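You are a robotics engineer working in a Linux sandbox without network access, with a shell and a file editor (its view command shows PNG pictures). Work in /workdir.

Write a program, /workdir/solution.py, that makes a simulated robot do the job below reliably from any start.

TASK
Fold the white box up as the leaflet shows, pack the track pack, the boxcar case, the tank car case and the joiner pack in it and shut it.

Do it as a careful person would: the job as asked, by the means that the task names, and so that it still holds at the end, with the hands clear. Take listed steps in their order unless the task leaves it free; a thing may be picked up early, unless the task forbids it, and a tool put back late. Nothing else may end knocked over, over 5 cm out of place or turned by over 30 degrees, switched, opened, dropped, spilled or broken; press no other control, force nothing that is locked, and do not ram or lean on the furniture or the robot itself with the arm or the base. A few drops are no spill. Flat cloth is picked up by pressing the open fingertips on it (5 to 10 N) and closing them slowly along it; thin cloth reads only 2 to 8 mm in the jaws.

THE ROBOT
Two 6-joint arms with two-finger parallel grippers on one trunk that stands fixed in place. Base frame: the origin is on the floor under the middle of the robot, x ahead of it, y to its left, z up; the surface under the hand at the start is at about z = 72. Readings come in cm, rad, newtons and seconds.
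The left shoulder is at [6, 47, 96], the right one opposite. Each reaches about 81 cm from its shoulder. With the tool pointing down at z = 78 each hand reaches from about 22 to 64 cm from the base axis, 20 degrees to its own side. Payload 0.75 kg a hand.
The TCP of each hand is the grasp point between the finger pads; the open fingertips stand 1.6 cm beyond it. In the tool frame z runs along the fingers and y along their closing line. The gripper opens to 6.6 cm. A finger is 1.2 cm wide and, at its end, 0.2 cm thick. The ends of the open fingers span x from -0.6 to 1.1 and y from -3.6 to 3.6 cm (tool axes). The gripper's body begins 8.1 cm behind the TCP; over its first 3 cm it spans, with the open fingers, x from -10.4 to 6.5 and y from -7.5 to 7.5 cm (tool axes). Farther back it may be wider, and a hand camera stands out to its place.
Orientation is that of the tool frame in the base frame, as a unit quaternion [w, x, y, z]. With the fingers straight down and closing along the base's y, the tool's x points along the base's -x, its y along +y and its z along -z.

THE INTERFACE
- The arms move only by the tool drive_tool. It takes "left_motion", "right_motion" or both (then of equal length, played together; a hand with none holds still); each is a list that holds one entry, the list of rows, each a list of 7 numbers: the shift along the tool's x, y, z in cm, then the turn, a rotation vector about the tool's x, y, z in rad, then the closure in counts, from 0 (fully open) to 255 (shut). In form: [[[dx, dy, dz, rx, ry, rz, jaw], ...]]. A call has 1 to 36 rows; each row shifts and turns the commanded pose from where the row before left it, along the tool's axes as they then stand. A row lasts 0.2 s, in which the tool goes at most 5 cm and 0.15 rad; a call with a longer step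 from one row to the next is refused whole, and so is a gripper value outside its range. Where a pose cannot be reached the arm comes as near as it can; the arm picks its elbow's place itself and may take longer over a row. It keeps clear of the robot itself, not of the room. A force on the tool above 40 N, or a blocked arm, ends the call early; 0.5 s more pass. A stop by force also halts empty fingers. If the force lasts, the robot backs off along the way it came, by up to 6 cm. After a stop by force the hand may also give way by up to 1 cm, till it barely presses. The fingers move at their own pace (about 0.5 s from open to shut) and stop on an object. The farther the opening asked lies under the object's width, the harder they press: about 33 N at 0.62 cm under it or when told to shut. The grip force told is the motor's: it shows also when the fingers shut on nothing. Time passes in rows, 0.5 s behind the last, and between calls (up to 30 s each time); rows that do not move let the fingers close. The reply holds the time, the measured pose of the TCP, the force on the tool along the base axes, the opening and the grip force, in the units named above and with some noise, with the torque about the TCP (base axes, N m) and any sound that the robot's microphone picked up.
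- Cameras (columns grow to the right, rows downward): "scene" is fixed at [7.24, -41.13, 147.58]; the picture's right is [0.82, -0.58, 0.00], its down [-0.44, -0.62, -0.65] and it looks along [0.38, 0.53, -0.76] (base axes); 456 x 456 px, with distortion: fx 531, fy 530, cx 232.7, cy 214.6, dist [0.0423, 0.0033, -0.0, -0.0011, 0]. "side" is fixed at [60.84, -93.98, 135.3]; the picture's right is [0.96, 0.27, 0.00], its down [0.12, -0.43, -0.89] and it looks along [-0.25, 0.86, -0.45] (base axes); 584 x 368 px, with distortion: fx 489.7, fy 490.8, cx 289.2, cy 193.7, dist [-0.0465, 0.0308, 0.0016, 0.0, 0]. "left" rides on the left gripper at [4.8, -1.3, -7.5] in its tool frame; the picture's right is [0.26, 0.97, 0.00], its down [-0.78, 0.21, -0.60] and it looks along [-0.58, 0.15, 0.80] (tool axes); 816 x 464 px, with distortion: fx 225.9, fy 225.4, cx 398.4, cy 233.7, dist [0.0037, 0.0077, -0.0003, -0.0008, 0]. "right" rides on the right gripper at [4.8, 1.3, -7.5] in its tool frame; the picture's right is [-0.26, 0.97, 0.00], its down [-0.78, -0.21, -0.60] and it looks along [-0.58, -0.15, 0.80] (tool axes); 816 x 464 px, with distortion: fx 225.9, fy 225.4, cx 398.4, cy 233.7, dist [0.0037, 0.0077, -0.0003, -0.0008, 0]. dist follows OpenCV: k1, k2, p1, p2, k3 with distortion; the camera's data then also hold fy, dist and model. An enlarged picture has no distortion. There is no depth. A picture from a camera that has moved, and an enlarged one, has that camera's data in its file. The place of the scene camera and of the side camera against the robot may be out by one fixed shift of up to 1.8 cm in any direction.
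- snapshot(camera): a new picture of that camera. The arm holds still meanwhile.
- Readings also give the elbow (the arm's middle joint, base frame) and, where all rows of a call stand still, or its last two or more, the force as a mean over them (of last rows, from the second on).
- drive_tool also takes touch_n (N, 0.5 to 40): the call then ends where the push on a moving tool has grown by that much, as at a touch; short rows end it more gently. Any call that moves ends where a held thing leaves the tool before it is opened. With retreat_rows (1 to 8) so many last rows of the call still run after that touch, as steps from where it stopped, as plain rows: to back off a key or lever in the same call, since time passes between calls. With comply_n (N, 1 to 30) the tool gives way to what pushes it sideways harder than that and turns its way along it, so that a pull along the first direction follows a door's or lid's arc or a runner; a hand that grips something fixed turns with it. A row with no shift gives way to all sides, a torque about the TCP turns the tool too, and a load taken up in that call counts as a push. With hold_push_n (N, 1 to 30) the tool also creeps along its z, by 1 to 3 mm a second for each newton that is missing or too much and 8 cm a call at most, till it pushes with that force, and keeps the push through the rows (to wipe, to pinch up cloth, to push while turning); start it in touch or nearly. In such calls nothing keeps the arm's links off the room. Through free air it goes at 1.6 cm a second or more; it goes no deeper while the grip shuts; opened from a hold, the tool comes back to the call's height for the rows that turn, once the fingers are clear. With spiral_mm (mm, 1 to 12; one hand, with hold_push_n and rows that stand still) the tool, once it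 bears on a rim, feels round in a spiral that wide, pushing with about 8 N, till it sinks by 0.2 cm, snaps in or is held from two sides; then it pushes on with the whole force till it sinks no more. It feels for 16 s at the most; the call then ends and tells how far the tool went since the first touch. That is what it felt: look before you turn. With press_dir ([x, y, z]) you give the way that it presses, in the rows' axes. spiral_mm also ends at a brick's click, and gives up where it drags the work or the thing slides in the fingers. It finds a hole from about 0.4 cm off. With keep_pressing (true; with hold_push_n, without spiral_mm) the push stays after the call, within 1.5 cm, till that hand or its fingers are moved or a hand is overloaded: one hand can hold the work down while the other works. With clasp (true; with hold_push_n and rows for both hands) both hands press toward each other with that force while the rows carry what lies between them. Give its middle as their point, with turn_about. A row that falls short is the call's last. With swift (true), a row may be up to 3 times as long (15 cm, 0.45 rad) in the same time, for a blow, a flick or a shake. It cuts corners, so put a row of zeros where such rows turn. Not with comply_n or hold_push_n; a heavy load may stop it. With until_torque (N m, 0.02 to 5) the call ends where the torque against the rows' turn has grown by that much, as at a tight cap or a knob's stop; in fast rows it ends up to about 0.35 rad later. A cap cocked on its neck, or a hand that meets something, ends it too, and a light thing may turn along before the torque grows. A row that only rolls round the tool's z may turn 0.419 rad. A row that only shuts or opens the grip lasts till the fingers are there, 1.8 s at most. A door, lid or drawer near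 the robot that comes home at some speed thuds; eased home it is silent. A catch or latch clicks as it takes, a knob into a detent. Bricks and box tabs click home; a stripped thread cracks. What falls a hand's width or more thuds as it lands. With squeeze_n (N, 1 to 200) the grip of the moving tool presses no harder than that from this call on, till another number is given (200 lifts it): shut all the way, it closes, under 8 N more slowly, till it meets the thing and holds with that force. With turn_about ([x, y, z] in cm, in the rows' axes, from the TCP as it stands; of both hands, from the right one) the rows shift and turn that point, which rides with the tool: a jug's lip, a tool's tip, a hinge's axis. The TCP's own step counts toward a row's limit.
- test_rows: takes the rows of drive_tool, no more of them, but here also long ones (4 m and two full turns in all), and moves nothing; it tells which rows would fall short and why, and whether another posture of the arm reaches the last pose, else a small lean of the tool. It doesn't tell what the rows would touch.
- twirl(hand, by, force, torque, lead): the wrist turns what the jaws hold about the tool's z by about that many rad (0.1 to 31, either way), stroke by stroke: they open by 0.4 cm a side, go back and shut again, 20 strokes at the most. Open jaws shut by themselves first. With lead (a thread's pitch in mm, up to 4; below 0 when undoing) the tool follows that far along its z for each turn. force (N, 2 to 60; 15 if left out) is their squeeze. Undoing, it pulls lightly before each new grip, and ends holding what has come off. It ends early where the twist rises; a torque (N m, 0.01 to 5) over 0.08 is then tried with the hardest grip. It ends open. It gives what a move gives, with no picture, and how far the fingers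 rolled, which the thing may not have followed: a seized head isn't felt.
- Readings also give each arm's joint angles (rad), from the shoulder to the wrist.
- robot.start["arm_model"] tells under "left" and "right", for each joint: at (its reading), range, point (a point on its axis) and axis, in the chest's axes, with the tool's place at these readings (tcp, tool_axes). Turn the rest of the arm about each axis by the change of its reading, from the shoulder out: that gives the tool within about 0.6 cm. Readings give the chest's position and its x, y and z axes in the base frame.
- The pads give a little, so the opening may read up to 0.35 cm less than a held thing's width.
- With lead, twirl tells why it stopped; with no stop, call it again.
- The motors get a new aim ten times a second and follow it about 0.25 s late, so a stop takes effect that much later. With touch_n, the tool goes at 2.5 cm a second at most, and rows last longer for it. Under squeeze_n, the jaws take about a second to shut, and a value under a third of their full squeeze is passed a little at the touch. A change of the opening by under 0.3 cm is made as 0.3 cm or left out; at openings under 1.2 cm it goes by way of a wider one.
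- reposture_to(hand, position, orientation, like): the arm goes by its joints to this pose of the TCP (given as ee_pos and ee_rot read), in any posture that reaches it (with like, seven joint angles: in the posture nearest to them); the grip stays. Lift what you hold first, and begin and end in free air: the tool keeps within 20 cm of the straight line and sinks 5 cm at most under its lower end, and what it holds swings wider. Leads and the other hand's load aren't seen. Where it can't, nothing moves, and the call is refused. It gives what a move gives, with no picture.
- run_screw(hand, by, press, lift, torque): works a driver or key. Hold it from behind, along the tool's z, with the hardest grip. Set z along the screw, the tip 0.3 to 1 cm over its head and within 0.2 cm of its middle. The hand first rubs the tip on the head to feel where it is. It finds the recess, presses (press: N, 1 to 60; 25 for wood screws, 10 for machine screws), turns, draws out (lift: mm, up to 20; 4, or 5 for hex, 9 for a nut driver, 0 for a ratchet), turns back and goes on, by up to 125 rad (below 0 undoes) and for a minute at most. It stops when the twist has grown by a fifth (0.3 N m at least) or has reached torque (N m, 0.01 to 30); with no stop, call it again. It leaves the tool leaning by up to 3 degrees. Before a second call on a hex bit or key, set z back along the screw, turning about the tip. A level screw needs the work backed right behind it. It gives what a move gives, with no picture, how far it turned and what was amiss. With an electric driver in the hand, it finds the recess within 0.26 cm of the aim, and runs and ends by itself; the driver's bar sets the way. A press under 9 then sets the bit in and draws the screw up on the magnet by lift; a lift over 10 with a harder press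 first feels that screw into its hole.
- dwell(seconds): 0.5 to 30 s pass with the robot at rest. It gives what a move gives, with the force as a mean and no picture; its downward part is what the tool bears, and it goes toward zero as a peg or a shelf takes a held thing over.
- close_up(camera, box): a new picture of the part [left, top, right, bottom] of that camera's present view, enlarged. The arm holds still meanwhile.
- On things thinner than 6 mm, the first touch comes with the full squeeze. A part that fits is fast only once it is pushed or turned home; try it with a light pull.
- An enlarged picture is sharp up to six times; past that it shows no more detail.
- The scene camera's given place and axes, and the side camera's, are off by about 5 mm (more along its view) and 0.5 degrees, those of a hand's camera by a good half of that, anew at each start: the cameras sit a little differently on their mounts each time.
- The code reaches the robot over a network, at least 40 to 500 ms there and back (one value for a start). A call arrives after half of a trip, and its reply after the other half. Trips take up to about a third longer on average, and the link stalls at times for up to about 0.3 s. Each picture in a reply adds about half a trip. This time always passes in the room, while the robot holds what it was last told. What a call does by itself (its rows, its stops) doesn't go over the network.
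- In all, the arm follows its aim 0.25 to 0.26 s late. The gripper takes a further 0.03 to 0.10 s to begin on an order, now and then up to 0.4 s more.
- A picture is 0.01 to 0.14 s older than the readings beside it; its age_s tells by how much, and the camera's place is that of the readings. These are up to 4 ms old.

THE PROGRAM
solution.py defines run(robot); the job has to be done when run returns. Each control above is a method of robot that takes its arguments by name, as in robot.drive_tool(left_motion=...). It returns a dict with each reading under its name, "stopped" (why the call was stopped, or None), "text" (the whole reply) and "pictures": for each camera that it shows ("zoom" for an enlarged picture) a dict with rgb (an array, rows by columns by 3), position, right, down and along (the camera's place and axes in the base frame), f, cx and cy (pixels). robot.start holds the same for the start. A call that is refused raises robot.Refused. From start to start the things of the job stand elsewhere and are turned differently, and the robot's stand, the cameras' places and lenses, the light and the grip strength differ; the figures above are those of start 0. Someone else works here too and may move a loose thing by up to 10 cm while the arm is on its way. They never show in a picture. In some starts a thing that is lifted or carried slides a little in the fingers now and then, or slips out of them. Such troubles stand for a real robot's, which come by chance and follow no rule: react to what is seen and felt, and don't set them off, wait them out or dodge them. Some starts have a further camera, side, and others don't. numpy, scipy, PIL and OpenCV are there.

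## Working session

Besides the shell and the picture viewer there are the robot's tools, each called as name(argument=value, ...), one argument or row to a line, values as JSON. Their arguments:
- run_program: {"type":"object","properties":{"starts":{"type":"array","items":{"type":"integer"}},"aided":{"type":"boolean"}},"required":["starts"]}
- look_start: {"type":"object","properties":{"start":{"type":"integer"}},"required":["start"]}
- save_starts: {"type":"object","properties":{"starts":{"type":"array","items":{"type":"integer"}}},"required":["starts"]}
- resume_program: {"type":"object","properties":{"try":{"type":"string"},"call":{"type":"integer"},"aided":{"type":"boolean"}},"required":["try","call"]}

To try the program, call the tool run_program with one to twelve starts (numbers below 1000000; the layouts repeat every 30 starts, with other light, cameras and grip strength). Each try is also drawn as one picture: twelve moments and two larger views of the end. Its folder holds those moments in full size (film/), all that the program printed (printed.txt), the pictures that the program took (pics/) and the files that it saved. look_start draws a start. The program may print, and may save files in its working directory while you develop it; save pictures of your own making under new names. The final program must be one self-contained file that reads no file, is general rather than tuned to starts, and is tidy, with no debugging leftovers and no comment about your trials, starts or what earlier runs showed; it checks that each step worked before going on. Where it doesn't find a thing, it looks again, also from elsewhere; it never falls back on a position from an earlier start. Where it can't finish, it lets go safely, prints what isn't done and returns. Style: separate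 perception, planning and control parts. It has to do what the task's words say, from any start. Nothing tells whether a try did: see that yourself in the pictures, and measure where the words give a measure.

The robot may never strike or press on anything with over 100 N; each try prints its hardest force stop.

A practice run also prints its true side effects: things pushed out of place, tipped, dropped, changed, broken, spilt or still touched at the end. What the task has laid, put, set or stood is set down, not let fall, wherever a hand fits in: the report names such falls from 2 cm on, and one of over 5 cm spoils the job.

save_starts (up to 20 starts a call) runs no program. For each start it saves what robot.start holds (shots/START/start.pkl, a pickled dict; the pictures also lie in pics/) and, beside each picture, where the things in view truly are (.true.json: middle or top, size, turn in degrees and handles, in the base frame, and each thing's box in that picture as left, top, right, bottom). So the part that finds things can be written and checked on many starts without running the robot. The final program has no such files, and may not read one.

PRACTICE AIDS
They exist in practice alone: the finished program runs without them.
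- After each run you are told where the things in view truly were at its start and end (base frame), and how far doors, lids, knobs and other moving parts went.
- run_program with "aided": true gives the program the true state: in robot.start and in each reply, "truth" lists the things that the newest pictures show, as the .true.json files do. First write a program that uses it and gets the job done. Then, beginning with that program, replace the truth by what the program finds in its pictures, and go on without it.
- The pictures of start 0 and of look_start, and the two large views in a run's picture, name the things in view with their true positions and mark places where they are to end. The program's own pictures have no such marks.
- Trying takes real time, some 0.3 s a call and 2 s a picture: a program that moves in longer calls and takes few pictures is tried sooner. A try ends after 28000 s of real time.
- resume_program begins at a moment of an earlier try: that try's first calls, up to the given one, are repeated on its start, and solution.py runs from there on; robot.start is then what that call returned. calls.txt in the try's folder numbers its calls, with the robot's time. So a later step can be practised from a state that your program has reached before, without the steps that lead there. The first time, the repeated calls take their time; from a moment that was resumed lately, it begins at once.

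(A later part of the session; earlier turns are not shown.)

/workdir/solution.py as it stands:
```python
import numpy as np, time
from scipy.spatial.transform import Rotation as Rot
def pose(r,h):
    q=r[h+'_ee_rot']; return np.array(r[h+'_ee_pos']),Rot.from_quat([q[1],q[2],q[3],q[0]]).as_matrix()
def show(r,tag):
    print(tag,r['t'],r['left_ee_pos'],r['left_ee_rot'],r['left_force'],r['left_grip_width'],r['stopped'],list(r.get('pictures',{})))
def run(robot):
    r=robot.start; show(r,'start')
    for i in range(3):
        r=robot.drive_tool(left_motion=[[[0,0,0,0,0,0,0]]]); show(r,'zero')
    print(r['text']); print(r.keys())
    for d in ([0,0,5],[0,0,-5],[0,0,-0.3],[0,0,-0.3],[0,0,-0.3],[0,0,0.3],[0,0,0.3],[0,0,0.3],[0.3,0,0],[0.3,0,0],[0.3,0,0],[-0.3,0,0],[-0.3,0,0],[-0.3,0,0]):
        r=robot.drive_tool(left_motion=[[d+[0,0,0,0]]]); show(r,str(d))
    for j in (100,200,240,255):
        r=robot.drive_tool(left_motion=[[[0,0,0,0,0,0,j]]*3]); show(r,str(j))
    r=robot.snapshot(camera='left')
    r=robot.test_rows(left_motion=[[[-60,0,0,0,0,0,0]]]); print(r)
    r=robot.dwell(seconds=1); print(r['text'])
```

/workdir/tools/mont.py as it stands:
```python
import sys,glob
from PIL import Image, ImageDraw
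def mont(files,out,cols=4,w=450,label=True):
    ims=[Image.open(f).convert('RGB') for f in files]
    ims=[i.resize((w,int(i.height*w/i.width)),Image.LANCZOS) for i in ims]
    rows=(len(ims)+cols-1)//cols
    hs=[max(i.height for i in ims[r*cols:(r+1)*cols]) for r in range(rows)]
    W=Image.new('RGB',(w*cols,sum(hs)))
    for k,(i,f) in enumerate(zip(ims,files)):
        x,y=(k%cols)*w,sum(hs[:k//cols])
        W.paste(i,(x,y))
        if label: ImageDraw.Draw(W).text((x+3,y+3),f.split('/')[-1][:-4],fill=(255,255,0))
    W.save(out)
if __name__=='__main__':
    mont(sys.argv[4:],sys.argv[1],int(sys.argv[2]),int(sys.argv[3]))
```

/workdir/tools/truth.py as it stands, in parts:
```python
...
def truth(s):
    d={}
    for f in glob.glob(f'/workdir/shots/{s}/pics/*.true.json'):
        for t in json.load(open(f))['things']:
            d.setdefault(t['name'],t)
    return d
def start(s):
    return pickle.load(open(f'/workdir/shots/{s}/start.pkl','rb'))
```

run_program(
  starts=[0],
)

```text
start 0: the program ran to its end; ended at 22 s after 24 calls; force stops 0; side effects: none; picture: runs/005_start0/film.png
truly, at the start (base frame, cm): white box middle [40.9, 17.2, 72.1], turned -7.0 degrees; track pack middle [47.3, -13.9, 73.5], turned -94.0 degrees; white box inside top [40.9, 17.3, 72.2], turned -7.0 degrees; boxcar case middle [33.3, -12.4, 73.6], turned -93.0 degrees; tank car case middle [40.3, -13.2, 73.6], turned -100.0 degrees; joiner pack middle [54.2, -14.7, 73.6], turned -102.0 degrees; packing board middle [43.8, -13.5, 72.3], turned -96.0 degrees; white box left front ear middle [27.9, 7.5, 72.1], turned to -0.0 degrees (shut 90.0, open 0.0); white box left side middle [29.2, 18.6, 72.1], turned to 0.0 degrees (shut 90.0, open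 0.0); white box front wall middle [39.5, 6.2, 72.1], turned to -0.0 degrees (shut 90.0, open 0.0); white box wall top middle [39.2, 3.3, 72.1], turned to -0.0 degrees (shut 90.0, open 0.0); white box inner wall middle [38.9, 0.6, 72.1], turned to -0.0 degrees (shut 90.0, open 0.0); white box left back ear middle [30.6, 29.5, 72.1], turned to 0.0 degrees (shut 90.0, open 0.0); white box back wall middle [42.2, 28.1, 72.1], turned to -0.0 degrees (shut 90.0, open 0.0); white box right front ear middle [51.1, 4.7, 72.1], turned to -0.0 degrees (shut 90.0, open 0.0); white box right side middle [52.5, 15.8, 72.1], turned to 0.0 degrees (shut 90.0, open 0.0)
truly, at the end (base frame, cm): white box middle [40.9, 17.2, 72.1], turned -7.0 degrees; track pack middle [47.3, -13.9, 73.5], turned -94.0 degrees; white box inside top [40.9, 17.3, 72.2], turned -7.0 degrees; boxcar case middle [33.3, -12.4, 73.6], turned -93.0 degrees; tank car case middle [40.3, -13.2, 73.6], turned -100.0 degrees; joiner pack middle [54.2, -14.7, 73.6], turned -102.0 degrees; packing board middle [43.8, -13.5, 72.3], turned -96.0 degrees; white box left front ear middle [27.9, 7.5, 72.1], turned to -0.0 degrees (shut 90.0, open 0.0); white box left side middle [29.2, 18.6, 72.1], turned to 0.0 degrees (shut 90.0, open 0.0); white box front wall middle [39.5, 6.2, 72.1], turned to -0.0 degrees (shut 90.0, open 0.0); white box wall top middle [39.2, 3.3, 72.1], turned to -0.0 degrees (shut 90.0, open 0.0); white box inner wall middle [38.9, 0.6, 72.1], turned to -0.0 degrees (shut 90.0, open 0.0); white box left back ear middle [30.6, 29.5, 72.1], turned to 0.0 degrees (shut 90.0, open 0.0); white box back wall middle [42.2, 28.1, 72.1], turned to -0.0 degrees (shut 90.0, open 0.0); white box right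 front ear middle [51.1, 4.7, 72.1], turned to -0.0 degrees (shut 90.0, open 0.0); white box right side middle [52.5, 15.8, 72.1], turned to 0.0 degrees (shut 90.0, open 0.0)
truly, parts that move: white box left front ear turns from 90 (shut) to 0 (open) degrees: -0 at the start, -0 to -0 on the way, -0 at the end; white box left side turns from 90 (shut) to 0 (open) degrees: 0 at the start, 0 to 0 on the way, 0 at the end; white box front wall turns from 90 (shut) to 0 (open) degrees: -0 at the start, -0 to -0 on the way, -0 at the end; white box wall top turns from 90 (shut) to 0 (open) degrees: -0 at the start, -0 to -0 on the way, -0 at the end; white box inner wall turns from 90 (shut) to 0 (open) degrees: -0 at the start, -0 to -0 on the way, -0 at the end; white box left back ear turns from 90 (shut) to 0 (open) degrees: 0 at the start, 0 to 0 on the way, 0 at the end; white box back wall turns from 90 (shut) to 0 (open) degrees: -0 at the start, -0 to -0 on the way, -0 at the end; white box right front ear turns from 90 (shut) to 0 (open) degrees: -0 at the start, -0 to -0 on the way, -0 at the end
2.0] [-0.01, 0.003, 1.0, 0.012] [-3.0, 3.0, -4.2] 6.59 None []
[0, 0, -0.3] 6.7 [33.19, 12.02, 102.35] [-0.01, 0.003, 1.0, 0.013] [-2.5, 3.3, -4.0] 6.59 None []
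[0, 0, 0.3] 7.5 [33.25, 11.92, 102.39] [-0.008, 0.003, 1.0, 0.01] [0.0, -0.5, 0.2] 6.59 None []
[0, 0, 0.3] 8.4 [33.35, 11.82, 102.35] [-0.005, 0.003, 1.0, 0.007] [3.4, -3.3, 3.2] 6.59 None []
[0, 0, 0.3] 9.2 [33.36, 11.81, 102.12] [-0.005, 0.003, 1.0, 0.007] [3.0, -3.9, 3.8] 6.59 None []
[0.3, 0, 0] 10.1 [33.28, 11.89, 101.92] [-0.007, 0.003, 1.0, 0.009] [5.7, -4.6, 2.0] 6.59 None []
[0.3, 0, 0] 10.9 [33.02, 11.9, 101.55] [-0.009, 0.003, 1.0, 0.012] [7.7, -7.9, 2.6] 6.59 None []
[0.3, 0, 0] 11.8 [32.76, 11.86, 101.48] [-0.01, 0.003, 1.0, 0.013] [7.4, -9.0, 1.8] 6.59 None []
[-0.3, 0, 0] 12.6 [32.72, 11.9, 101.5] [-0.01, 0.003, 1.0, 0.013] [1.7, -2.0, -1.0] 6.59 None []
[-0.3, 0, 0] 13.4 [32.75, 11.84, 101.7] [-0.009, 0.003, 1.0, 0.011] [-4.0, 4.0, -3.1] 6.59 None []
[-0.3, 0, 0] 14.3 [32.94, 11.81, 101.94] [-0.007, 0.003, 1.0, 0.009] [-5.5, 6.5, -3.4] 6.59 None []
100 15.7 [33.01, 11.81, 101.98] [-0.006, 0.003, 1.0, 0.008] [-3.6, 3.4, -1.1] 4.0 None []
200 17.2 [32.99, 11.84, 102.09] [-0.008, 0.003, 1.0, 0.009] [-7.1, 6.5, -3.6] 1.41 None []
240 18.8 [33.03, 11.76, 102.06] [-0.006, 0.003, 1.0, 0.007] [-0.1, -0.9, 1.5] 0.41 None []
255 20.0 [33.1, 11.82, 102.04] [-0.005, 0.003, 1.0, 0.008] [-1.3, 0.2, 0.3] 0.0 None []
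{'stopped': None, 'text': 'left hand would fall short: row 1 (row 1: the arm is stretched; short by 46.1 cm and 0.0 rad; no clear posture reaches the last pose from here)', 'left hand would fall short': 'row 1 (row 1: the arm is stretched; short by 46.1 cm and 0.0 rad; no clear posture reaches the last pose from here)', 'pictures': {}}
t: 22.2
left_ee_pos: [33.11, 11.82, 102.03]
left_ee_rot: [-0.005, 0.003, 1.0, 0.008]
left_force: [-0.9, 1.0, 0.9]
left_mean force: [-0.99, 0.84, 0.44]
left_torque: [0.1, 0.05, 0.07]
left_grip_width: 0.0
left_finger_force: 25.8
left_joint angles: [0.916, 0.311, 0.0, 1.286, -0.002, 1.566, 0.909]
left_elbow: [15.0, 35.2, 122.82]
right_ee_pos: [36.7, -19.82, 97.25]
right_ee_rot: [-0.008, -0.003, 1.0, -0.006]
right_force: [0.4, 0.8, 0.8]
right_mean force: [0.08, 0.36, 0.24]
right_torque: [-0.05, -0.02, -0.05]
right_grip_width: 6.59
right_finger_force: 0.0
right_joint angles: [0.724, 0.215, 0.0, 1.587, 0.002, 1.363, 0.717]
right_elbow: [15.11, -38.91, 124.11]
chest position: [-0.01, -0.01, 96.0]
chest axes: [[1.0, 0.0, 0.0], [0.0, 1.0, 0.0], [0.0, 0.0, 1.0]]
```

```bash
cd /workdir; d=$(ls -d runs/* | tail -1); cat $d/printed.txt; ls $d/pics
```

```text
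start 0.0 [33.3, 11.87, 101.99] [-0.007, 0.003, 1.0, 0.009] [0.1, -0.4, 0.6] 6.59 None ['scene', 'right', 'left', 'side']
zero 0.8 [33.34, 11.82, 101.97] [-0.005, 0.003, 1.0, 0.007] [4.3, -4.5, 2.4] 6.59 None []
zero 1.7 [33.34, 11.82, 101.96] [-0.005, 0.003, 1.0, 0.008] [2.9, -5.2, 3.2] 6.59 None []
zero 2.5 [33.33, 11.83, 101.95] [-0.005, 0.003, 1.0, 0.008] [3.3, -4.0, 2.2] 6.59 None []
t: 2.5
left_ee_pos: [33.33, 11.83, 101.95]
left_ee_rot: [-0.005, 0.003, 1.0, 0.008]
left_force: [3.3, -4.0, 2.2]
left_mean force: [3.28, -4.09, 2.4]
left_torque: [0.14, 0.04, 0.05]
left_grip_width: 6.59
left_finger_force: 0.1
left_joint angles: [0.909, 0.314, 0.0, 1.283, 0.0, 1.564, 0.904]
left_elbow: [15.2, 35.2, 122.69]
right_ee_pos: [36.68, -19.81, 97.26]
right_ee_rot: [-0.008, -0.003, 1.0, -0.007]
right_force: [-0.1, 1.0, 0.7]
right_mean force: [0.32, 0.42, 0.54]
right_torque: [-0.08, 0.03, -0.03]
right_grip_width: 6.59
right_finger_force: 0.0
right_joint angles: [0.724, 0.215, 0.0, 1.585, 0.0, 1.363, 0.719]
right_elbow: [15.11, -38.91, 124.11]
left joints allow a turn about the tool's z of: [3.84, -2.094]
chest position: [-0.01, -0.01, 96.0]
chest axes: [[1.0, 0.0, 0.0], [0.0, 1.0, 0.0], [0.0, 0.0, 1.0]]
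dict_keys(['stopped', 'text', 't', 'left_ee_pos', 'left_ee_rot', 'left_force', 'left_mean force', 'left_torque', 'left_grip_width', 'left_finger_force', 'left_joint angles', 'left_elbow', 'right_ee_pos', 'right_ee_rot', 'right_force', 'right_mean force', 'right_torque', 'right_grip_width', 'right_finger_force', 'right_joint angles', 'right_elbow', "left joints allow a turn about the tool's z of", 'chest position', 'chest axes', 'pictures'])
[0, 0, 5] 3.4 [33.21, 12.02, 97.48] [-0.002, 0.002, 1.0, 0.003] [1.0, -0.1, 2.6] 6.59 None []
[0, 0, -5] 4.2 [33.14, 12.09, 101.05] [-0.01, 0.003, 1.0, 0.013] [-1.7, 0.9, -3.2] 6.59 None []
[0, 0, -0.3] 5.0 [33.18, 12.05, 101.62] [-0.009, 0.003, 1.0, 0.013] [-2.4, 3.5, -4.8] 6.59 None []
[0, 0, -0.3] 5.9 [33.19, 12.02, 102.0] [-0.01, 0.003, 1.0, 0.012] [-3.0, 3.0, -4.2] 6.59 None []
[0, 0, -0.3] 6.7 [33.19, 12.02, 102.35] [-0.01, 0.003, 1.0, 0.013] [-2.5, 3.3, -4.0] 6.59 None []
[0, 0, 0.3] 7.5 [33.25, 11.92, 102.39] [-0.008, 0.003, 1.0, 0.01] [0.0, -0.5, 0.2] 6.59 None []
[0, 0, 0.3] 8.4 [33.35, 11.82, 102.35] [-0.005, 0.003, 1.0, 0.007] [3.4, -3.3, 3.2] 6.59 None []
[0, 0, 0.3] 9.2 [33.36, 11.81, 102.12] [-0.005, 0.003, 1.0, 0.007] [3.0, -3.9, 3.8] 6.59 None []
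[0.3, 0, 0] 10.1 [33.28, 11.89, 101.92] [-0.007, 0.003, 1.0, 0.009] [5.7, -4.6, 2.0] 6.59 None []
[0.3, 0, 0] 10.9 [33.02, 11.9, 101.55] [-0.009, 0.003, 1.0, 0.012] [7.7, -7.9, 2.6] 6.59 None []
[0.3, 0, 0] 11.8 [32.76, 11.86, 101.48] [-0.01, 0.003, 1.0, 0.013] [7.4, -9.0, 1.8] 6.59 None []
[-0.3, 0, 0] 12.6 [32.72, 11.9, 101.5] [-0.01, 0.003, 1.0, 0.013] [1.7, -2.0, -1.0] 6.59 None []
[-0.3, 0, 0] 13.4 [32.75, 11.84, 101.7] [-0.009, 0.003, 1.0, 0.011] [-4.0, 4.0, -3.1] 6.59 None []
[-0.3, 0, 0] 14.3 [32.94, 11.81, 101.94] [-0.007, 0.003, 1.0, 0.009] [-5.5, 6.5, -3.4] 6.59 None []
100 15.7 [33.01, 11.81, 101.98] [-0.006, 0.003, 1.0, 0.008] [-3.6, 3.4, -1.1] 4.0 None []
200 17.2 [32.99, 11.84, 102.09] [-0.008, 0.003, 1.0, 0.009] [-7.1, 6.5, -3.6] 1.41 None []
240 18.8 [33.03, 11.76, 102.06] [-0.006, 0.003, 1.0, 0.007] [-0.1, -0.9, 1.5] 0.41 None []
255 20.0 [33.1, 11.82, 102.04] [-0.005, 0.003, 1.0, 0.008] [-1.3, 0.2, 0.3] 0.0 None []
{'stopped': None, 'text': 'left hand would fall short: row 1 (row 1: the arm is stretched; short by 46.1 cm and 0.0 rad; no clear posture reaches the last pose from here)', 'left hand would fall short': 'row 1 (row 1: the arm is stretched; short by 46.1 cm and 0.0 rad; no clear posture reaches the last pose from here)', 'pictures': {}}
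t: 22.2
left_ee_pos: [33.11, 11.82, 102.03]
left_ee_rot: [-0.005, 0.003, 1.0, 0.008]
left_force: [-0.9, 1.0, 0.9]
left_mean force: [-0.99, 0.84, 0.44]
left_torque: [0.1, 0.05, 0.07]
left_grip_width: 0.0
left_finger_force: 25.8
left_joint angles: [0.916, 0.311, 0.0, 1.286, -0.002, 1.566, 0.909]
left_elbow: [15.0, 35.2, 122.82]
right_ee_pos: [36.7, -19.82, 97.25]
right_ee_rot: [-0.008, -0.003, 1.0, -0.006]
right_force: [0.4, 0.8, 0.8]
right_mean force: [0.08, 0.36, 0.24]
right_torque: [-0.05, -0.02, -0.05]
right_grip_width: 6.59
right_finger_force: 0.0
right_joint angles: [0.724, 0.215, 0.0, 1.587, 0.002, 1.363, 0.717]
right_elbow: [15.11, -38.91, 124.11]
chest position: [-0.01, -0.01, 96.0]
chest axes: [[1.0, 0.0, 0.0], [0.0, 1.0, 0.0], [0.0, 0.0, 1.0]]
000_left.json
000_left.png
000_right.json
000_right.png
000_scene.json
000_scene.png
000_side.json
000_side.png
025_left.json
025_left.png
```

```bash
cd /workdir; pip list 2>/dev/null | head -30; mkdir -p dev; cat > dev/lib0.py <<'E'
import numpy as np, pickle, time
from scipy.spatial.transform import Rotation as Rot
np.set_printoptions(precision=2,suppress=True,linewidth=200)
DOWN=np.diag([-1.,1,-1])
def rv(v): return Rot.from_rotvec(v).as_matrix()
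def lg(R): return Rot.from_matrix(R).as_rotvec()
def Rz(d): return rv([0,0,np.radians(d)])
def Rx(d): return rv([np.radians(d),0,0])
def Ry(d): return rv([0,np.radians(d),0])
def q2R(q): return Rot.from_quat([q[1],q[2],q[3],q[0]]).as_matrix()
def R2q(R):
    q=Rot.from_matrix(R).as_quat(); return [float(q[3]),float(q[0]),float(q[1]),float(q[2])]
def counts(w): return float(np.clip(255*(1-w/6.59),0,255))
class Bot:
    def __init__(s,robot):
        s.robot=robot; s.r=robot.start; s.log=[]; s.truth={}
        s.cmd={h:s.pose(h) for h in('left','right')}
        s.jaw={h:counts(s.r[h+'_grip_width']) for h in('left','right')}
        s.note(robot.start)
    def note(s,r):
        for t in r.get('truth') or []: s.truth[t['name'].replace('white box ','')]=t
    def pose(s,h): return np.array(s.r[h+'_ee_pos']),q2R(s.r[h+'_ee_rot'])
    def call(s,name,**k):
        r=getattr(s.robot,name)(**k)
        if 't' in r: s.r=r
        s.note(r)
        s.log.append(dict(name=name,args=k,reply={a:b for a,b in r.items() if a!='pictures'},cmd=dict(s.cmd),pics={c:{a:b for a,b in p.items() if a!='rgb'} for c,p in r.get('pictures',{}).items()}))
        return r
    def save(s): pickle.dump(s.log,open('log.pkl','wb'))
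    def rep(s,h,p,R):
        s.cmd[h]=(np.array(p,float),R)
        return s.call('reposture_to',hand=h,position=[float(x) for x in p],orientation=R2q(R))
    def rows(s,h,pts,step,ang):
        p0,R0=s.cmd[h]; out=[]
        for p,R,j in pts:
            w=lg(R0.T@R); n=max(1,int(np.ceil(max(np.linalg.norm(p-p0)/step,np.linalg.norm(w)/ang))))
            for i in range(n):
                Ri=R0@rv(w*i/n)
                out.append([*map(float,Ri.T@(p-p0)/n),*map(float,w/n),float(j)])
            p0,R0=p,R
        s.cmd[h]=(p0,R0); s.jaw[h]=j
        return out
    def path(s,h,pts,step=3,ang=0.12,**k):
        rows=s.rows(h,pts,step,ang)
        for i in range(0,len(rows),36):
            r=s.call('drive_tool',**{h+'_motion':[rows[i:i+36]]},**k)
            if r['stopped']:
                print('STOP',h,r['stopped']); s.cmd[h]=s.pose(h); break
        return r
    def move(s,h,p=None,R=None,jaw=None,**k):
        return s.path(h,[(s.cmd[h][0] if p is None else np.array(p,float),s.cmd[h][1] if R is None else R,s.jaw[h] if jaw is None else jaw)],**k)
    def show(s,h,tag=''):
        p,R=s.pose(h); c,Rc=s.cmd[h]
        print(tag,'t',s.r['t'],h,p,'err',p-c,np.degrees(lg(R@Rc.T)),'F',s.r[h+'_force'],'w',s.r[h+'_grip_width'],s.r['stopped'] or '',s.r.get('sound','') )
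    def snap(s,c): return s.call('snapshot',camera=c)['pictures'][c]
    def zoom(s,c,box): return s.call('close_up',camera=c,box=[int(x) for x in box])['pictures']['zoom']
E
cat > dev/e1.py <<'E'
def run(robot):
    b=Bot(robot); rng=np.random.default_rng(0)
    try:
        b.rep('right',[36,-25,95],DOWN); b.show('right')
        b.rep('left',[40,20,95],DOWN); b.show('left')
        b.move('left'); b.show('left','zero')
        b.call('dwell',seconds=3); b.show('left','dwell')
        b.move('left'); b.show('left','zero')
        b.move('left',jaw=255); b.show('left','jaw')
        b.move('left'); b.show('left','zero')
        b.move('left',jaw=0); b.show('left','jaw')
        for i in range(16):
            p=np.array([40,20,92])+rng.uniform(-1,1,3)*[6,10,6]
            R=rv(rng.uniform(-1,1,3)*[.3,.3,.8])@DOWN
            b.move('left',p,R); b.show('left','mv')
            b.snap('left')
            if i%4==0:
                b.move('left'); b.show('left','zero')
                b.call('dwell',seconds=2); b.show('left','dwell')
        b.move('left',[36,24,105],Rx(-15)@DOWN); b.snap('left')
        b.move('left',[36,30,105],DOWN); b.snap('left');b.snap('scene')
    finally: b.save()
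E
cat dev/lib0.py dev/e1.py > solution.py
```

```text
(no output)
```

run_program(
  starts=[0],
)

```text
start 0: the program ran to its end; ended at 63 s after 53 calls; force stops 0; side effects: none; picture: runs/006_start0/film.png
truly, at the start (base frame, cm): white box middle [40.9, 17.2, 72.1], turned -7.0 degrees; track pack middle [47.3, -13.9, 73.5], turned -94.0 degrees; white box inside top [40.9, 17.3, 72.2], turned -7.0 degrees; boxcar case middle [33.3, -12.4, 73.6], turned -93.0 degrees; tank car case middle [40.3, -13.2, 73.6], turned -100.0 degrees; joiner pack middle [54.2, -14.7, 73.6], turned -102.0 degrees; packing board middle [43.8, -13.5, 72.3], turned -96.0 degrees; white box left front ear middle [27.9, 7.5, 72.1], turned to -0.0 degrees (shut 90.0, open 0.0); white box left side middle [29.2, 18.6, 72.1], turned to 0.0 degrees (shut 90.0, open 0.0); white box front wall middle [39.5, 6.2, 72.1], turned to -0.0 degrees (shut 90.0, open 0.0); white box wall top middle [39.2, 3.3, 72.1], turned to -0.0 degrees (shut 90.0, open 0.0); white box inner wall middle [38.9, 0.6, 72.1], turned to -0.0 degrees (shut 90.0, open 0.0); white box left back ear middle [30.6, 29.5, 72.1], turned to 0.0 degrees (shut 90.0, open 0.0); white box back wall middle [42.2, 28.1, 72.1], turned to -0.0 degrees (shut 90.0, open 0.0); white box right front ear middle [51.1, 4.7, 72.1], turned to -0.0 degrees (shut 90.0, open 0.0); white box right side middle [52.5, 15.8, 72.1], turned to 0.0 degrees (shut 90.0, open 0.0)
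truly, at the end (base frame, cm): white box middle [40.9, 17.2, 72.1], turned -7.0 degrees; track pack middle [47.3, -13.9, 73.5], turned -94.0 degrees; white box inside top [40.9, 17.3, 72.2], turned -7.0 degrees; boxcar case middle [33.3, -12.4, 73.6], turned -93.0 degrees; tank car case middle [40.3, -13.2, 73.6], turned -100.0 degrees; joiner pack middle [54.2, -14.7, 73.6], turned -102.0 degrees; packing board middle [43.8, -13.5, 72.3], turned -96.0 degrees; white box left back ear middle [30.6, 29.5, 72.1], turned to 0.0 degrees (shut 90.0, open 0.0); white box back wall middle [42.2, 28.1, 72.1], turned to -0.0 degrees (shut 90.0, open 0.0); white box left lid wing middle [32.8, 40.4, 72.1], turned to 0.0 degrees (shut 90.0, open 0.0); white box lid middle [43.5, 38.8, 72.1], turned to 0.0 degrees (shut 90.0, open 0.0); white box inner wall middle [38.9, 0.6, 72.1], turned to -0.0 degrees (shut 90.0, open 0.0); white box left side middle [29.2, 18.6, 72.1], turned to 0.0 degrees (shut 90.0, open 0.0); white box wall top middle [39.2, 3.3, 72.1], turned to -0.0 degrees (shut 90.0, open 0.0); white box right back ear middle [53.8, 26.7, 72.1], turned to 0.0 degrees (shut 90.0, open 0.0); white box right lid wing middle [54.2, 37.9, 72.1], turned to 0.0 degrees (shut 90.0, open 0.0)
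truly, parts that move: white box left front ear turns from 90 (shut) to 0 (open) degrees: -0 at the start, -0 to -0 on the way, -0 at the end; white box left side turns from 90 (shut) to 0 (open) degrees: 0 at the start, 0 to 0 on the way, 0 at the end; white box front wall turns from 90 (shut) to 0 (open) degrees: -0 at the start, -0 to -0 on the way, -0 at the end; white box wall top turns from 90 (shut) to 0 (open) degrees: -0 at the start, -0 to -0 on the way, -0 at the end; white box inner wall turns from 90 (shut) to 0 (open) degrees: -0 at the start, -0 to -0 on the way, -0 at the end; white box left back ear turns from 90 (shut) to 0 (open) degrees: 0 at the start, 0 to 0 on the way, 0 at the end; white box back wall turns from 90 (shut) to 0 (open) degrees: -0 at the start, -0 to -0 on the way, -0 at the end; white box right front ear turns from 90 (shut) to 0 (open) degrees: -0 at the start, -0 to -0 on the way, -0 at the end
 0.66  0.25 -0.79] F [-0.6, 0.4, 2.7] w 6.59  
zero t 14.1 left [41.49 15.46 86.  ] err [-0.15  0.06 -0.49] [ 0.45  0.6  -0.47] F [-1.4, -0.4, 1.4] w 6.59  
dwell t 16.7 left [41.48 15.49 85.96] err [-0.16  0.09 -0.53] [ 0.52  0.77 -0.35] F [-1.5, 0.7, 1.3] w 6.59  
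mv t 20.1 left [41.21 24.75 91.27] err [-0.07  0.16 -1.25] [1.24 1.4  0.77] F [9.3, -6.1, -1.9] w 6.59  
mv t 23.0 left [43.92 10.83 93.85] err [-0.37  0.16 -0.91] [ 1.16  1.07 -0.7 ] F [-10.1, 8.1, -1.2] w 6.59  
mv t 24.9 left [37.11 18.51 85.01] err [-0.49  0.06 -1.33] [ 1.3   1.76 -0.29] F [6.8, -5.6, -3.3] w 6.59  
mv t 26.7 left [41.18 18.11 97.15] err [-0.2   0.44 -0.82] [0.3  1.04 0.06] F [-7.4, 8.1, -2.5] w 6.59  
zero t 27.7 left [41.23 18.15 97.16] err [-0.15  0.48 -0.81] [0.65 0.97 0.03] F [-8.8, 9.5, -2.1] w 6.59  
dwell t 30.3 left [41.22 18.11 97.16] err [-0.16  0.44 -0.81] [0.65 0.97 0.03] F [-6.7, 7.7, -2.1] w 6.59  
mv t 32.0 left [41.84 17.96 86.18] err [-0.42  0.18 -1.44] [1.24 1.35 0.33] F [6.4, -6.4, -1.6] w 6.59  
mv t 33.8 left [40.   27.71 95.96] err [ 0.17 -0.08 -1.25] [1.05 1.22 0.49] F [6.7, -4.4, -0.7] w 6.59  
mv t 35.8 left [40.68 16.98 89.67] err [-0.45  0.22 -1.03] [ 0.55  1.04 -0.07] F [-5.6, 6.7, 0.2] w 6.59  
mv t 38.5 left [34.86 26.52 94.39] err [-0.15 -0.13 -1.06] [1.14 1.17 0.36] F [6.8, -4.4, -0.6] w 6.59  
zero t 39.5 left [34.77 26.53 94.37] err [-0.24 -0.12 -1.08] [1.08 1.33 0.47] F [6.6, -4.8, -0.8] w 6.59  
dwell t 42.2 left [34.74 26.55 94.38] err [-0.27 -0.1  -1.07] [0.98 1.37 0.49] F [5.5, -4.1, -0.7] w 6.59  
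mv t 43.8 left [37.38 13.48 90.2 ] err [-0.65  0.47 -1.2 ] [ 1.07  1.44 -0.05] F [-4.3, 7.5, 0.4] w 6.59  
mv t 46.4 left [38.54 13.99 86.76] err [-0.31  0.02 -0.33] [ 0.8   0.37 -0.64] F [-0.1, -0.8, 2.9] w 6.59  
mv t 48.5 left [35.93 28.69 89.52] err [-0.46 -0.15 -0.86] [0.82 1.05 0.05] F [6.9, -3.3, -1.7] w 6.59  
mv t 49.7 left [38.9  29.35 91.36] err [-0.38  0.26 -0.64] [0.35 0.63 0.25] F [-4.8, 3.1, -1.0] w 6.59  
zero t 50.8 left [38.95 29.35 91.39] err [-0.33  0.26 -0.61] [0.55 0.72 0.13] F [-5.1, 4.5, -0.4] w 6.59  
dwell t 53.5 left [38.96 29.34 91.4 ] err [-0.32  0.25 -0.6 ] [0.66 0.76 0.13] F [-5.0, 3.1, -0.7] w 6.59  
mv t 55.1 left [44.93 19.55 94.21] err [-0.46  0.35 -0.88] [0.66 1.13 0.75] F [-8.3, 6.1, -1.5] w 6.59  
mv t 56.8 left [38.77 24.56 93.36] err [-0.21 -0.13 -1.17] [0.82 1.55 0.4 ] F [7.1, -6.4, -1.6] w 6.59  
mv t 58.8 left [44.47 29.69 85.45] err [-0.66  0.33 -0.73] [0.79 0.6  0.22] F [-9.1, 3.9, 0.1] w 6.59
```

```bash
cd /workdir; d=$(ls -d runs/* | tail -1); head -14 $d/printed.txt; ls $d
```

```text
 t 1.1 right [ 35.96 -24.98  94.09] err [-0.04  0.02 -0.91] [-0.92  1.15 -0.23] F [7.2, 5.5, 0.0] w 6.59  
 t 2.2 left [39.93 20.08 94.28] err [-0.07  0.08 -0.72] [0.69 1.15 0.34] F [3.5, -2.7, 1.9] w 6.59  
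zero t 3.1 left [39.92 20.09 94.24] err [-0.08  0.09 -0.76] [0.69 1.15 0.23] F [3.4, -3.6, 2.0] w 6.59  
dwell t 6.7 left [39.91 20.12 94.2 ] err [-0.09  0.12 -0.8 ] [0.69 1.15 0.11] F [3.5, -3.4, 1.0] w 6.59  
zero t 7.5 left [39.9  20.12 94.2 ] err [-0.1   0.12 -0.8 ] [0.69 1.15 0.11] F [3.3, -2.8, 1.3] w 6.59  
jaw t 8.8 left [39.87 20.13 94.13] err [-0.13  0.13 -0.87] [0.8  1.15 0.11] F [2.1, -1.6, 0.3] w 0.0  
zero t 9.6 left [39.87 20.13 94.12] err [-0.13  0.13 -0.88] [0.8  1.15 0.11] F [2.1, -0.5, -0.3] w 0.0  
jaw t 10.9 left [39.91 20.1  94.1 ] err [-0.09  0.1  -0.9 ] [0.69 1.03 0.11] F [6.0, -3.8, 0.4] w 6.59  
mv t 13.0 left [41.47 15.45 86.11] err [-0.17  0.05 -0.38] [ 0.66  0.25 -0.79] F [-0.6, 0.4, 2.7] w 6.59  
zero t 14.1 left [41.49 15.46 86.  ] err [-0.15  0.06 -0.49] [ 0.45  0.6  -0.47] F [-1.4, -0.4, 1.4] w 6.59  
dwell t 16.7 left [41.48 15.49 85.96] err [-0.16  0.09 -0.53] [ 0.52  0.77 -0.35] F [-1.5, 0.7, 1.3] w 6.59  
mv t 20.1 left [41.21 24.75 91.27] err [-0.07  0.16 -1.25] [1.24 1.4  0.77] F [9.3, -6.1, -1.9] w 6.59  
mv t 23.0 left [43.92 10.83 93.85] err [-0.37  0.16 -0.91] [ 1.16  1.07 -0.7 ] F [-10.1, 8.1, -1.2] w 6.59  
mv t 24.9 left [37.11 18.51 85.01] err [-0.49  0.06 -1.33] [ 1.3   1.76 -0.29] F [6.8, -5.6, -3.3] w 6.59  
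calls.txt
film
film.png
log.pkl
pics
printed.txt
solution.py
```

```bash
cd /workdir; ls runs/006_start0/pics | grep png | tr '\n' ' '; python3 tools/mont.py pics/t.png 2 816 $(ls runs/006_start0/pics/*left.png | tail -4)
```

```text
000_left.png 000_right.png 000_scene.png 000_side.png 012_left.png 017_left.png 019_left.png 021_left.png 024_left.png 029_left.png 031_left.png 033_left.png 036_left.png 041_left.png 043_left.png 045_left.png 048_left.png 053_left.png 055_left.png 057_left.png 060_left.png 062_left.png 063_scene.png 
```

View /workdir/pics/t.png

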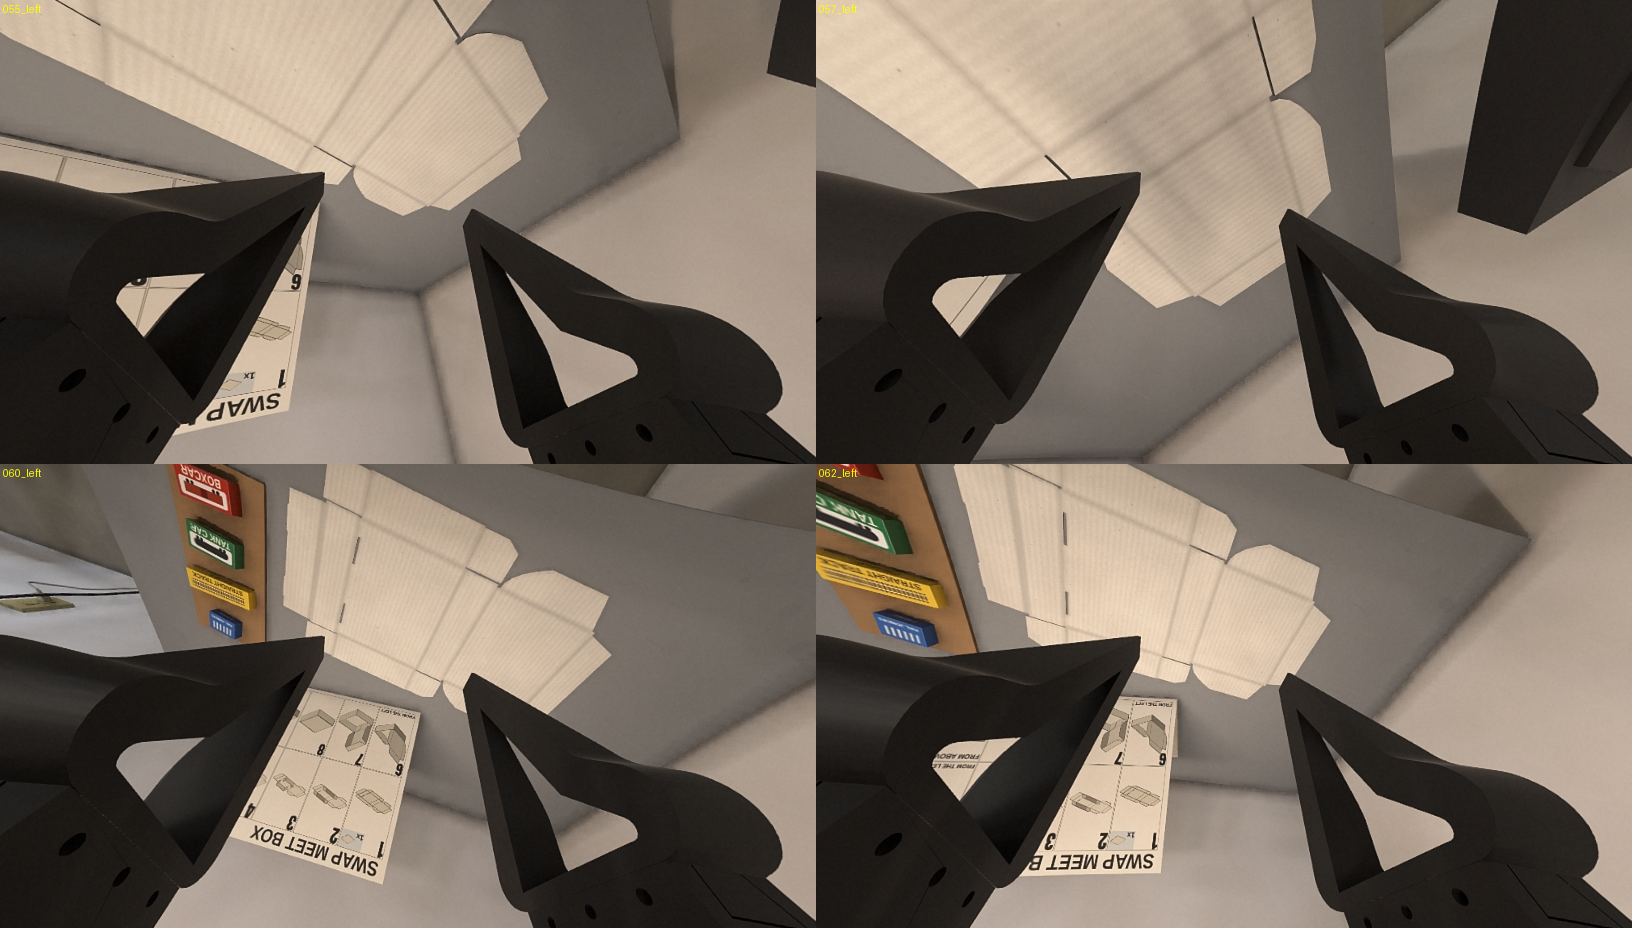

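```bash
cd /workdir; cat >> dev/lib0.py <<'E'
def project(c,P):
    d=np.asarray(P,float)-c['position']; z=d@c['along']; x=d@c['right']/z; y=d@c['down']/z
    if 'dist' in c:
        k1,k2,p1,p2,k3=c['dist']; r2=x*x+y*y; g=1+r2*(k1+r2*(k2+r2*k3))
        x,y=x*g+2*p1*x*y+p2*(r2+2*x*x),y*g+p1*(r2+2*y*y)+2*p2*x*y
    return np.stack([c['cx']+c['f']*x,c['cy']+c.get('fy',c['f'])*y],-1)
def zoom_at(b,cam,P,half):
    c=b.robot.start['pictures'][cam] if cam in('scene','side') else b.snap(cam)
    u,v=project(c,P); H,W=c['rgb'].shape[:2]; hu=half*W/H
    u=np.clip(u,hu,W-hu); v=np.clip(v,half,H-half)
    return b.zoom(cam,[u-hu,v-half,u+hu,v+half])
E
cat > dev/e2.py <<'E'
def run(robot):
    b=Bot(robot)
    try:
        t=b.truth['white box']; c=np.array(t['centre']); R=Rz(t['yaw'])
        b.rep('right',[36,-35,100],DOWN)
        b.rep('left',[45,55,110],DOWN)
        b.snap('scene')
        for v in (-11,0,11,22,30):
            for u in (-7,7):
                zoom_at(b,'scene',c+R@[u,v,0],50)
        # gripper portraits: left gripper seen by the right camera
        b.rep('right',[33,-12,108],Rz(90)@Ry(-54)@DOWN)
        for yaw in (0,-90,90):
            b.rep('left',[36,24,100],Rz(yaw)@DOWN)
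            b.snap('right'); zoom_at(b,'right',[36,24,106],90)
            b.move('left',jaw=255); zoom_at(b,'right',[36,24,102],45); b.move('left',jaw=0)
    finally: b.save()
E
cat dev/lib0.py dev/e2.py > solution.py
```

```text
(no output)
```

run_program(
  starts=[25],
  aided=true,
)

```text
start 25: the program ran to its end; ended at 30 s after 38 calls; force stops 0; side effects: none; picture: runs/007_start25/film.png
truly, at the start (base frame, cm): white box middle [37.4, 16.9, 72.1], turned 18.0 degrees; track pack middle [39.8, -12.7, 73.5], turned 88.0 degrees; white box inside top [37.4, 17.0, 72.2], turned 18.0 degrees; boxcar case middle [53.7, -13.6, 73.6], turned 89.0 degrees; tank car case middle [46.7, -13.1, 73.6], turned 82.0 degrees; joiner pack middle [32.8, -12.3, 73.6], turned 80.0 degrees; packing board middle [43.2, -12.9, 72.3], turned 86.0 degrees; white box front wall middle [40.8, 6.4, 72.1], turned to -0.0 degrees (shut 90.0, open 0.0); white box left front ear middle [29.7, 2.7, 72.1], turned to -0.0 degrees (shut 90.0, open 0.0); white box left side middle [26.2, 13.3, 72.1], turned to 0.0 degrees (shut 90.0, open 0.0); white box wall top middle [41.7, 3.7, 72.1], turned to 0.0 degrees (shut 90.0, open 0.0); white box inner wall middle [42.5, 1.0, 72.1], turned to 0.0 degrees (shut 90.0, open 0.0); white box back wall middle [34.0, 27.4, 72.1], turned to -0.0 degrees (shut 90.0, open 0.0); white box right front ear middle [51.9, 9.9, 72.1], turned to -0.0 degrees (shut 90.0, open 0.0); white box left back ear middle [22.9, 23.8, 72.1], turned to 0.0 degrees (shut 90.0, open 0.0); white box right side middle [48.5, 20.5, 72.1], turned to -0.0 degrees (shut 90.0, open 0.0)
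truly, at the end (base frame, cm): white box middle [37.4, 16.9, 72.1], turned 18.0 degrees; track pack middle [39.8, -12.7, 73.5], turned 88.0 degrees; white box inside top [37.4, 17.0, 72.2], turned 18.0 degrees; boxcar case middle [53.7, -13.6, 73.6], turned 89.0 degrees; tank car case middle [46.7, -13.1, 73.6], turned 82.0 degrees; joiner pack middle [32.8, -12.3, 73.6], turned 80.0 degrees; white box back wall middle [34.0, 27.4, 72.1], turned to -0.0 degrees (shut 90.0, open 0.0); white box right back ear middle [45.1, 31.0, 72.1], turned to 0.0 degrees (shut 90.0, open 0.0); white box left back ear middle [22.9, 23.8, 72.1], turned to 0.0 degrees (shut 90.0, open 0.0); white box right side middle [48.5, 20.5, 72.1], turned to -0.0 degrees (shut 90.0, open 0.0); white box lid middle [30.7, 37.6, 72.1], turned to -0.0 degrees (shut 90.0, open 0.0); white box left side middle [26.2, 13.3, 72.1], turned to 0.0 degrees (shut 90.0, open 0.0); white box right lid wing middle [40.9, 41.3, 72.1], turned to 0.0 degrees (shut 90.0, open 0.0); white box front wall middle [40.8, 6.4, 72.1], turned to -0.0 degrees (shut 90.0, open 0.0); white box left lid wing middle [20.3, 34.7, 72.1], turned to 0.0 degrees (shut 90.0, open 0.0); white box wall top middle [41.7, 3.7, 72.1], turned to 0.0 degrees (shut 90.0, open 0.0)
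truly, parts that move: white box front wall turns from 90 (shut) to 0 (open) degrees: -0 at the start, -0 to -0 on the way, -0 at the end; white box left front ear turns from 90 (shut) to 0 (open) degrees: -0 at the start, -0 to -0 on the way, -0 at the end; white box left side turns from 90 (shut) to 0 (open) degrees: 0 at the start, 0 to 0 on the way, 0 at the end; white box wall top turns from 90 (shut) to 0 (open) degrees: 0 at the start, 0 to 0 on the way, 0 at the end; white box inner wall turns from 90 (shut) to 0 (open) degrees: 0 at the start, 0 to 0 on the way, 0 at the end; white box back wall turns from 90 (shut) to 0 (open) degrees: -0 at the start, -0 to -0 on the way, -0 at the end; white box right front ear turns from 90 (shut) to 0 (open) degrees: -0 at the start, -0 to -0 on the way, -0 at the end; white box left back ear turns from 90 (shut) to 0 (open) degrees: 0 at the start, 0 to 0 on the way, 0 at the end
```

```bash
cd /workdir; cat > dev/a2.py <<'E'
exec(open('/workdir/dev/lib0.py').read())
import json,glob,cv2
def load(f):
    c=json.load(open(f[:-4]+'.json')); c={k:(np.array(v) if isinstance(v,list) else v) for k,v in c.items()}
    c['rgb']=cv2.imread(f)[:,:,::-1].copy(); return c
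fs=sorted(glob.glob('/workdir/runs/007_start25/pics/*zoom.png'))
S=30
u,v=np.meshgrid(np.arange(-18*S,18*S)/S,np.arange(-22*S,38*S)/S)
P=np.stack([u,v,0*u],-1)@Rz(18).T+[37.4,16.9,72.2]
acc=np.zeros(u.shape+(3,));w=np.zeros(u.shape)
for f in fs[:10]:
    c=load(f); px=project(c,P).astype(np.float32)
    im=cv2.remap(c['rgb'],px[...,0],px[...,1],cv2.INTER_LINEAR)
    H,W=c['rgb'].shape[:2]
    m=np.clip(np.minimum(np.minimum(px[...,0],W-1-px[...,0]),np.minimum(px[...,1],H-1-px[...,1])),0,None)
    acc+=im*m[...,None]; w+=m
im=(acc/np.maximum(w,1e-6)[...,None]).astype(np.uint8)
cv2.imwrite('/workdir/pics/blank.png',im[:,:,::-1])
cv2.imwrite('/workdir/pics/t.png',np.rot90(im)[:,:,::-1])
E
python3 dev/a2.py; python3 tools/mont.py pics/t2.png 2 800 $(ls runs/007_start25/pics/*zoom.png | tail -6)
```

```text
(no output)
```

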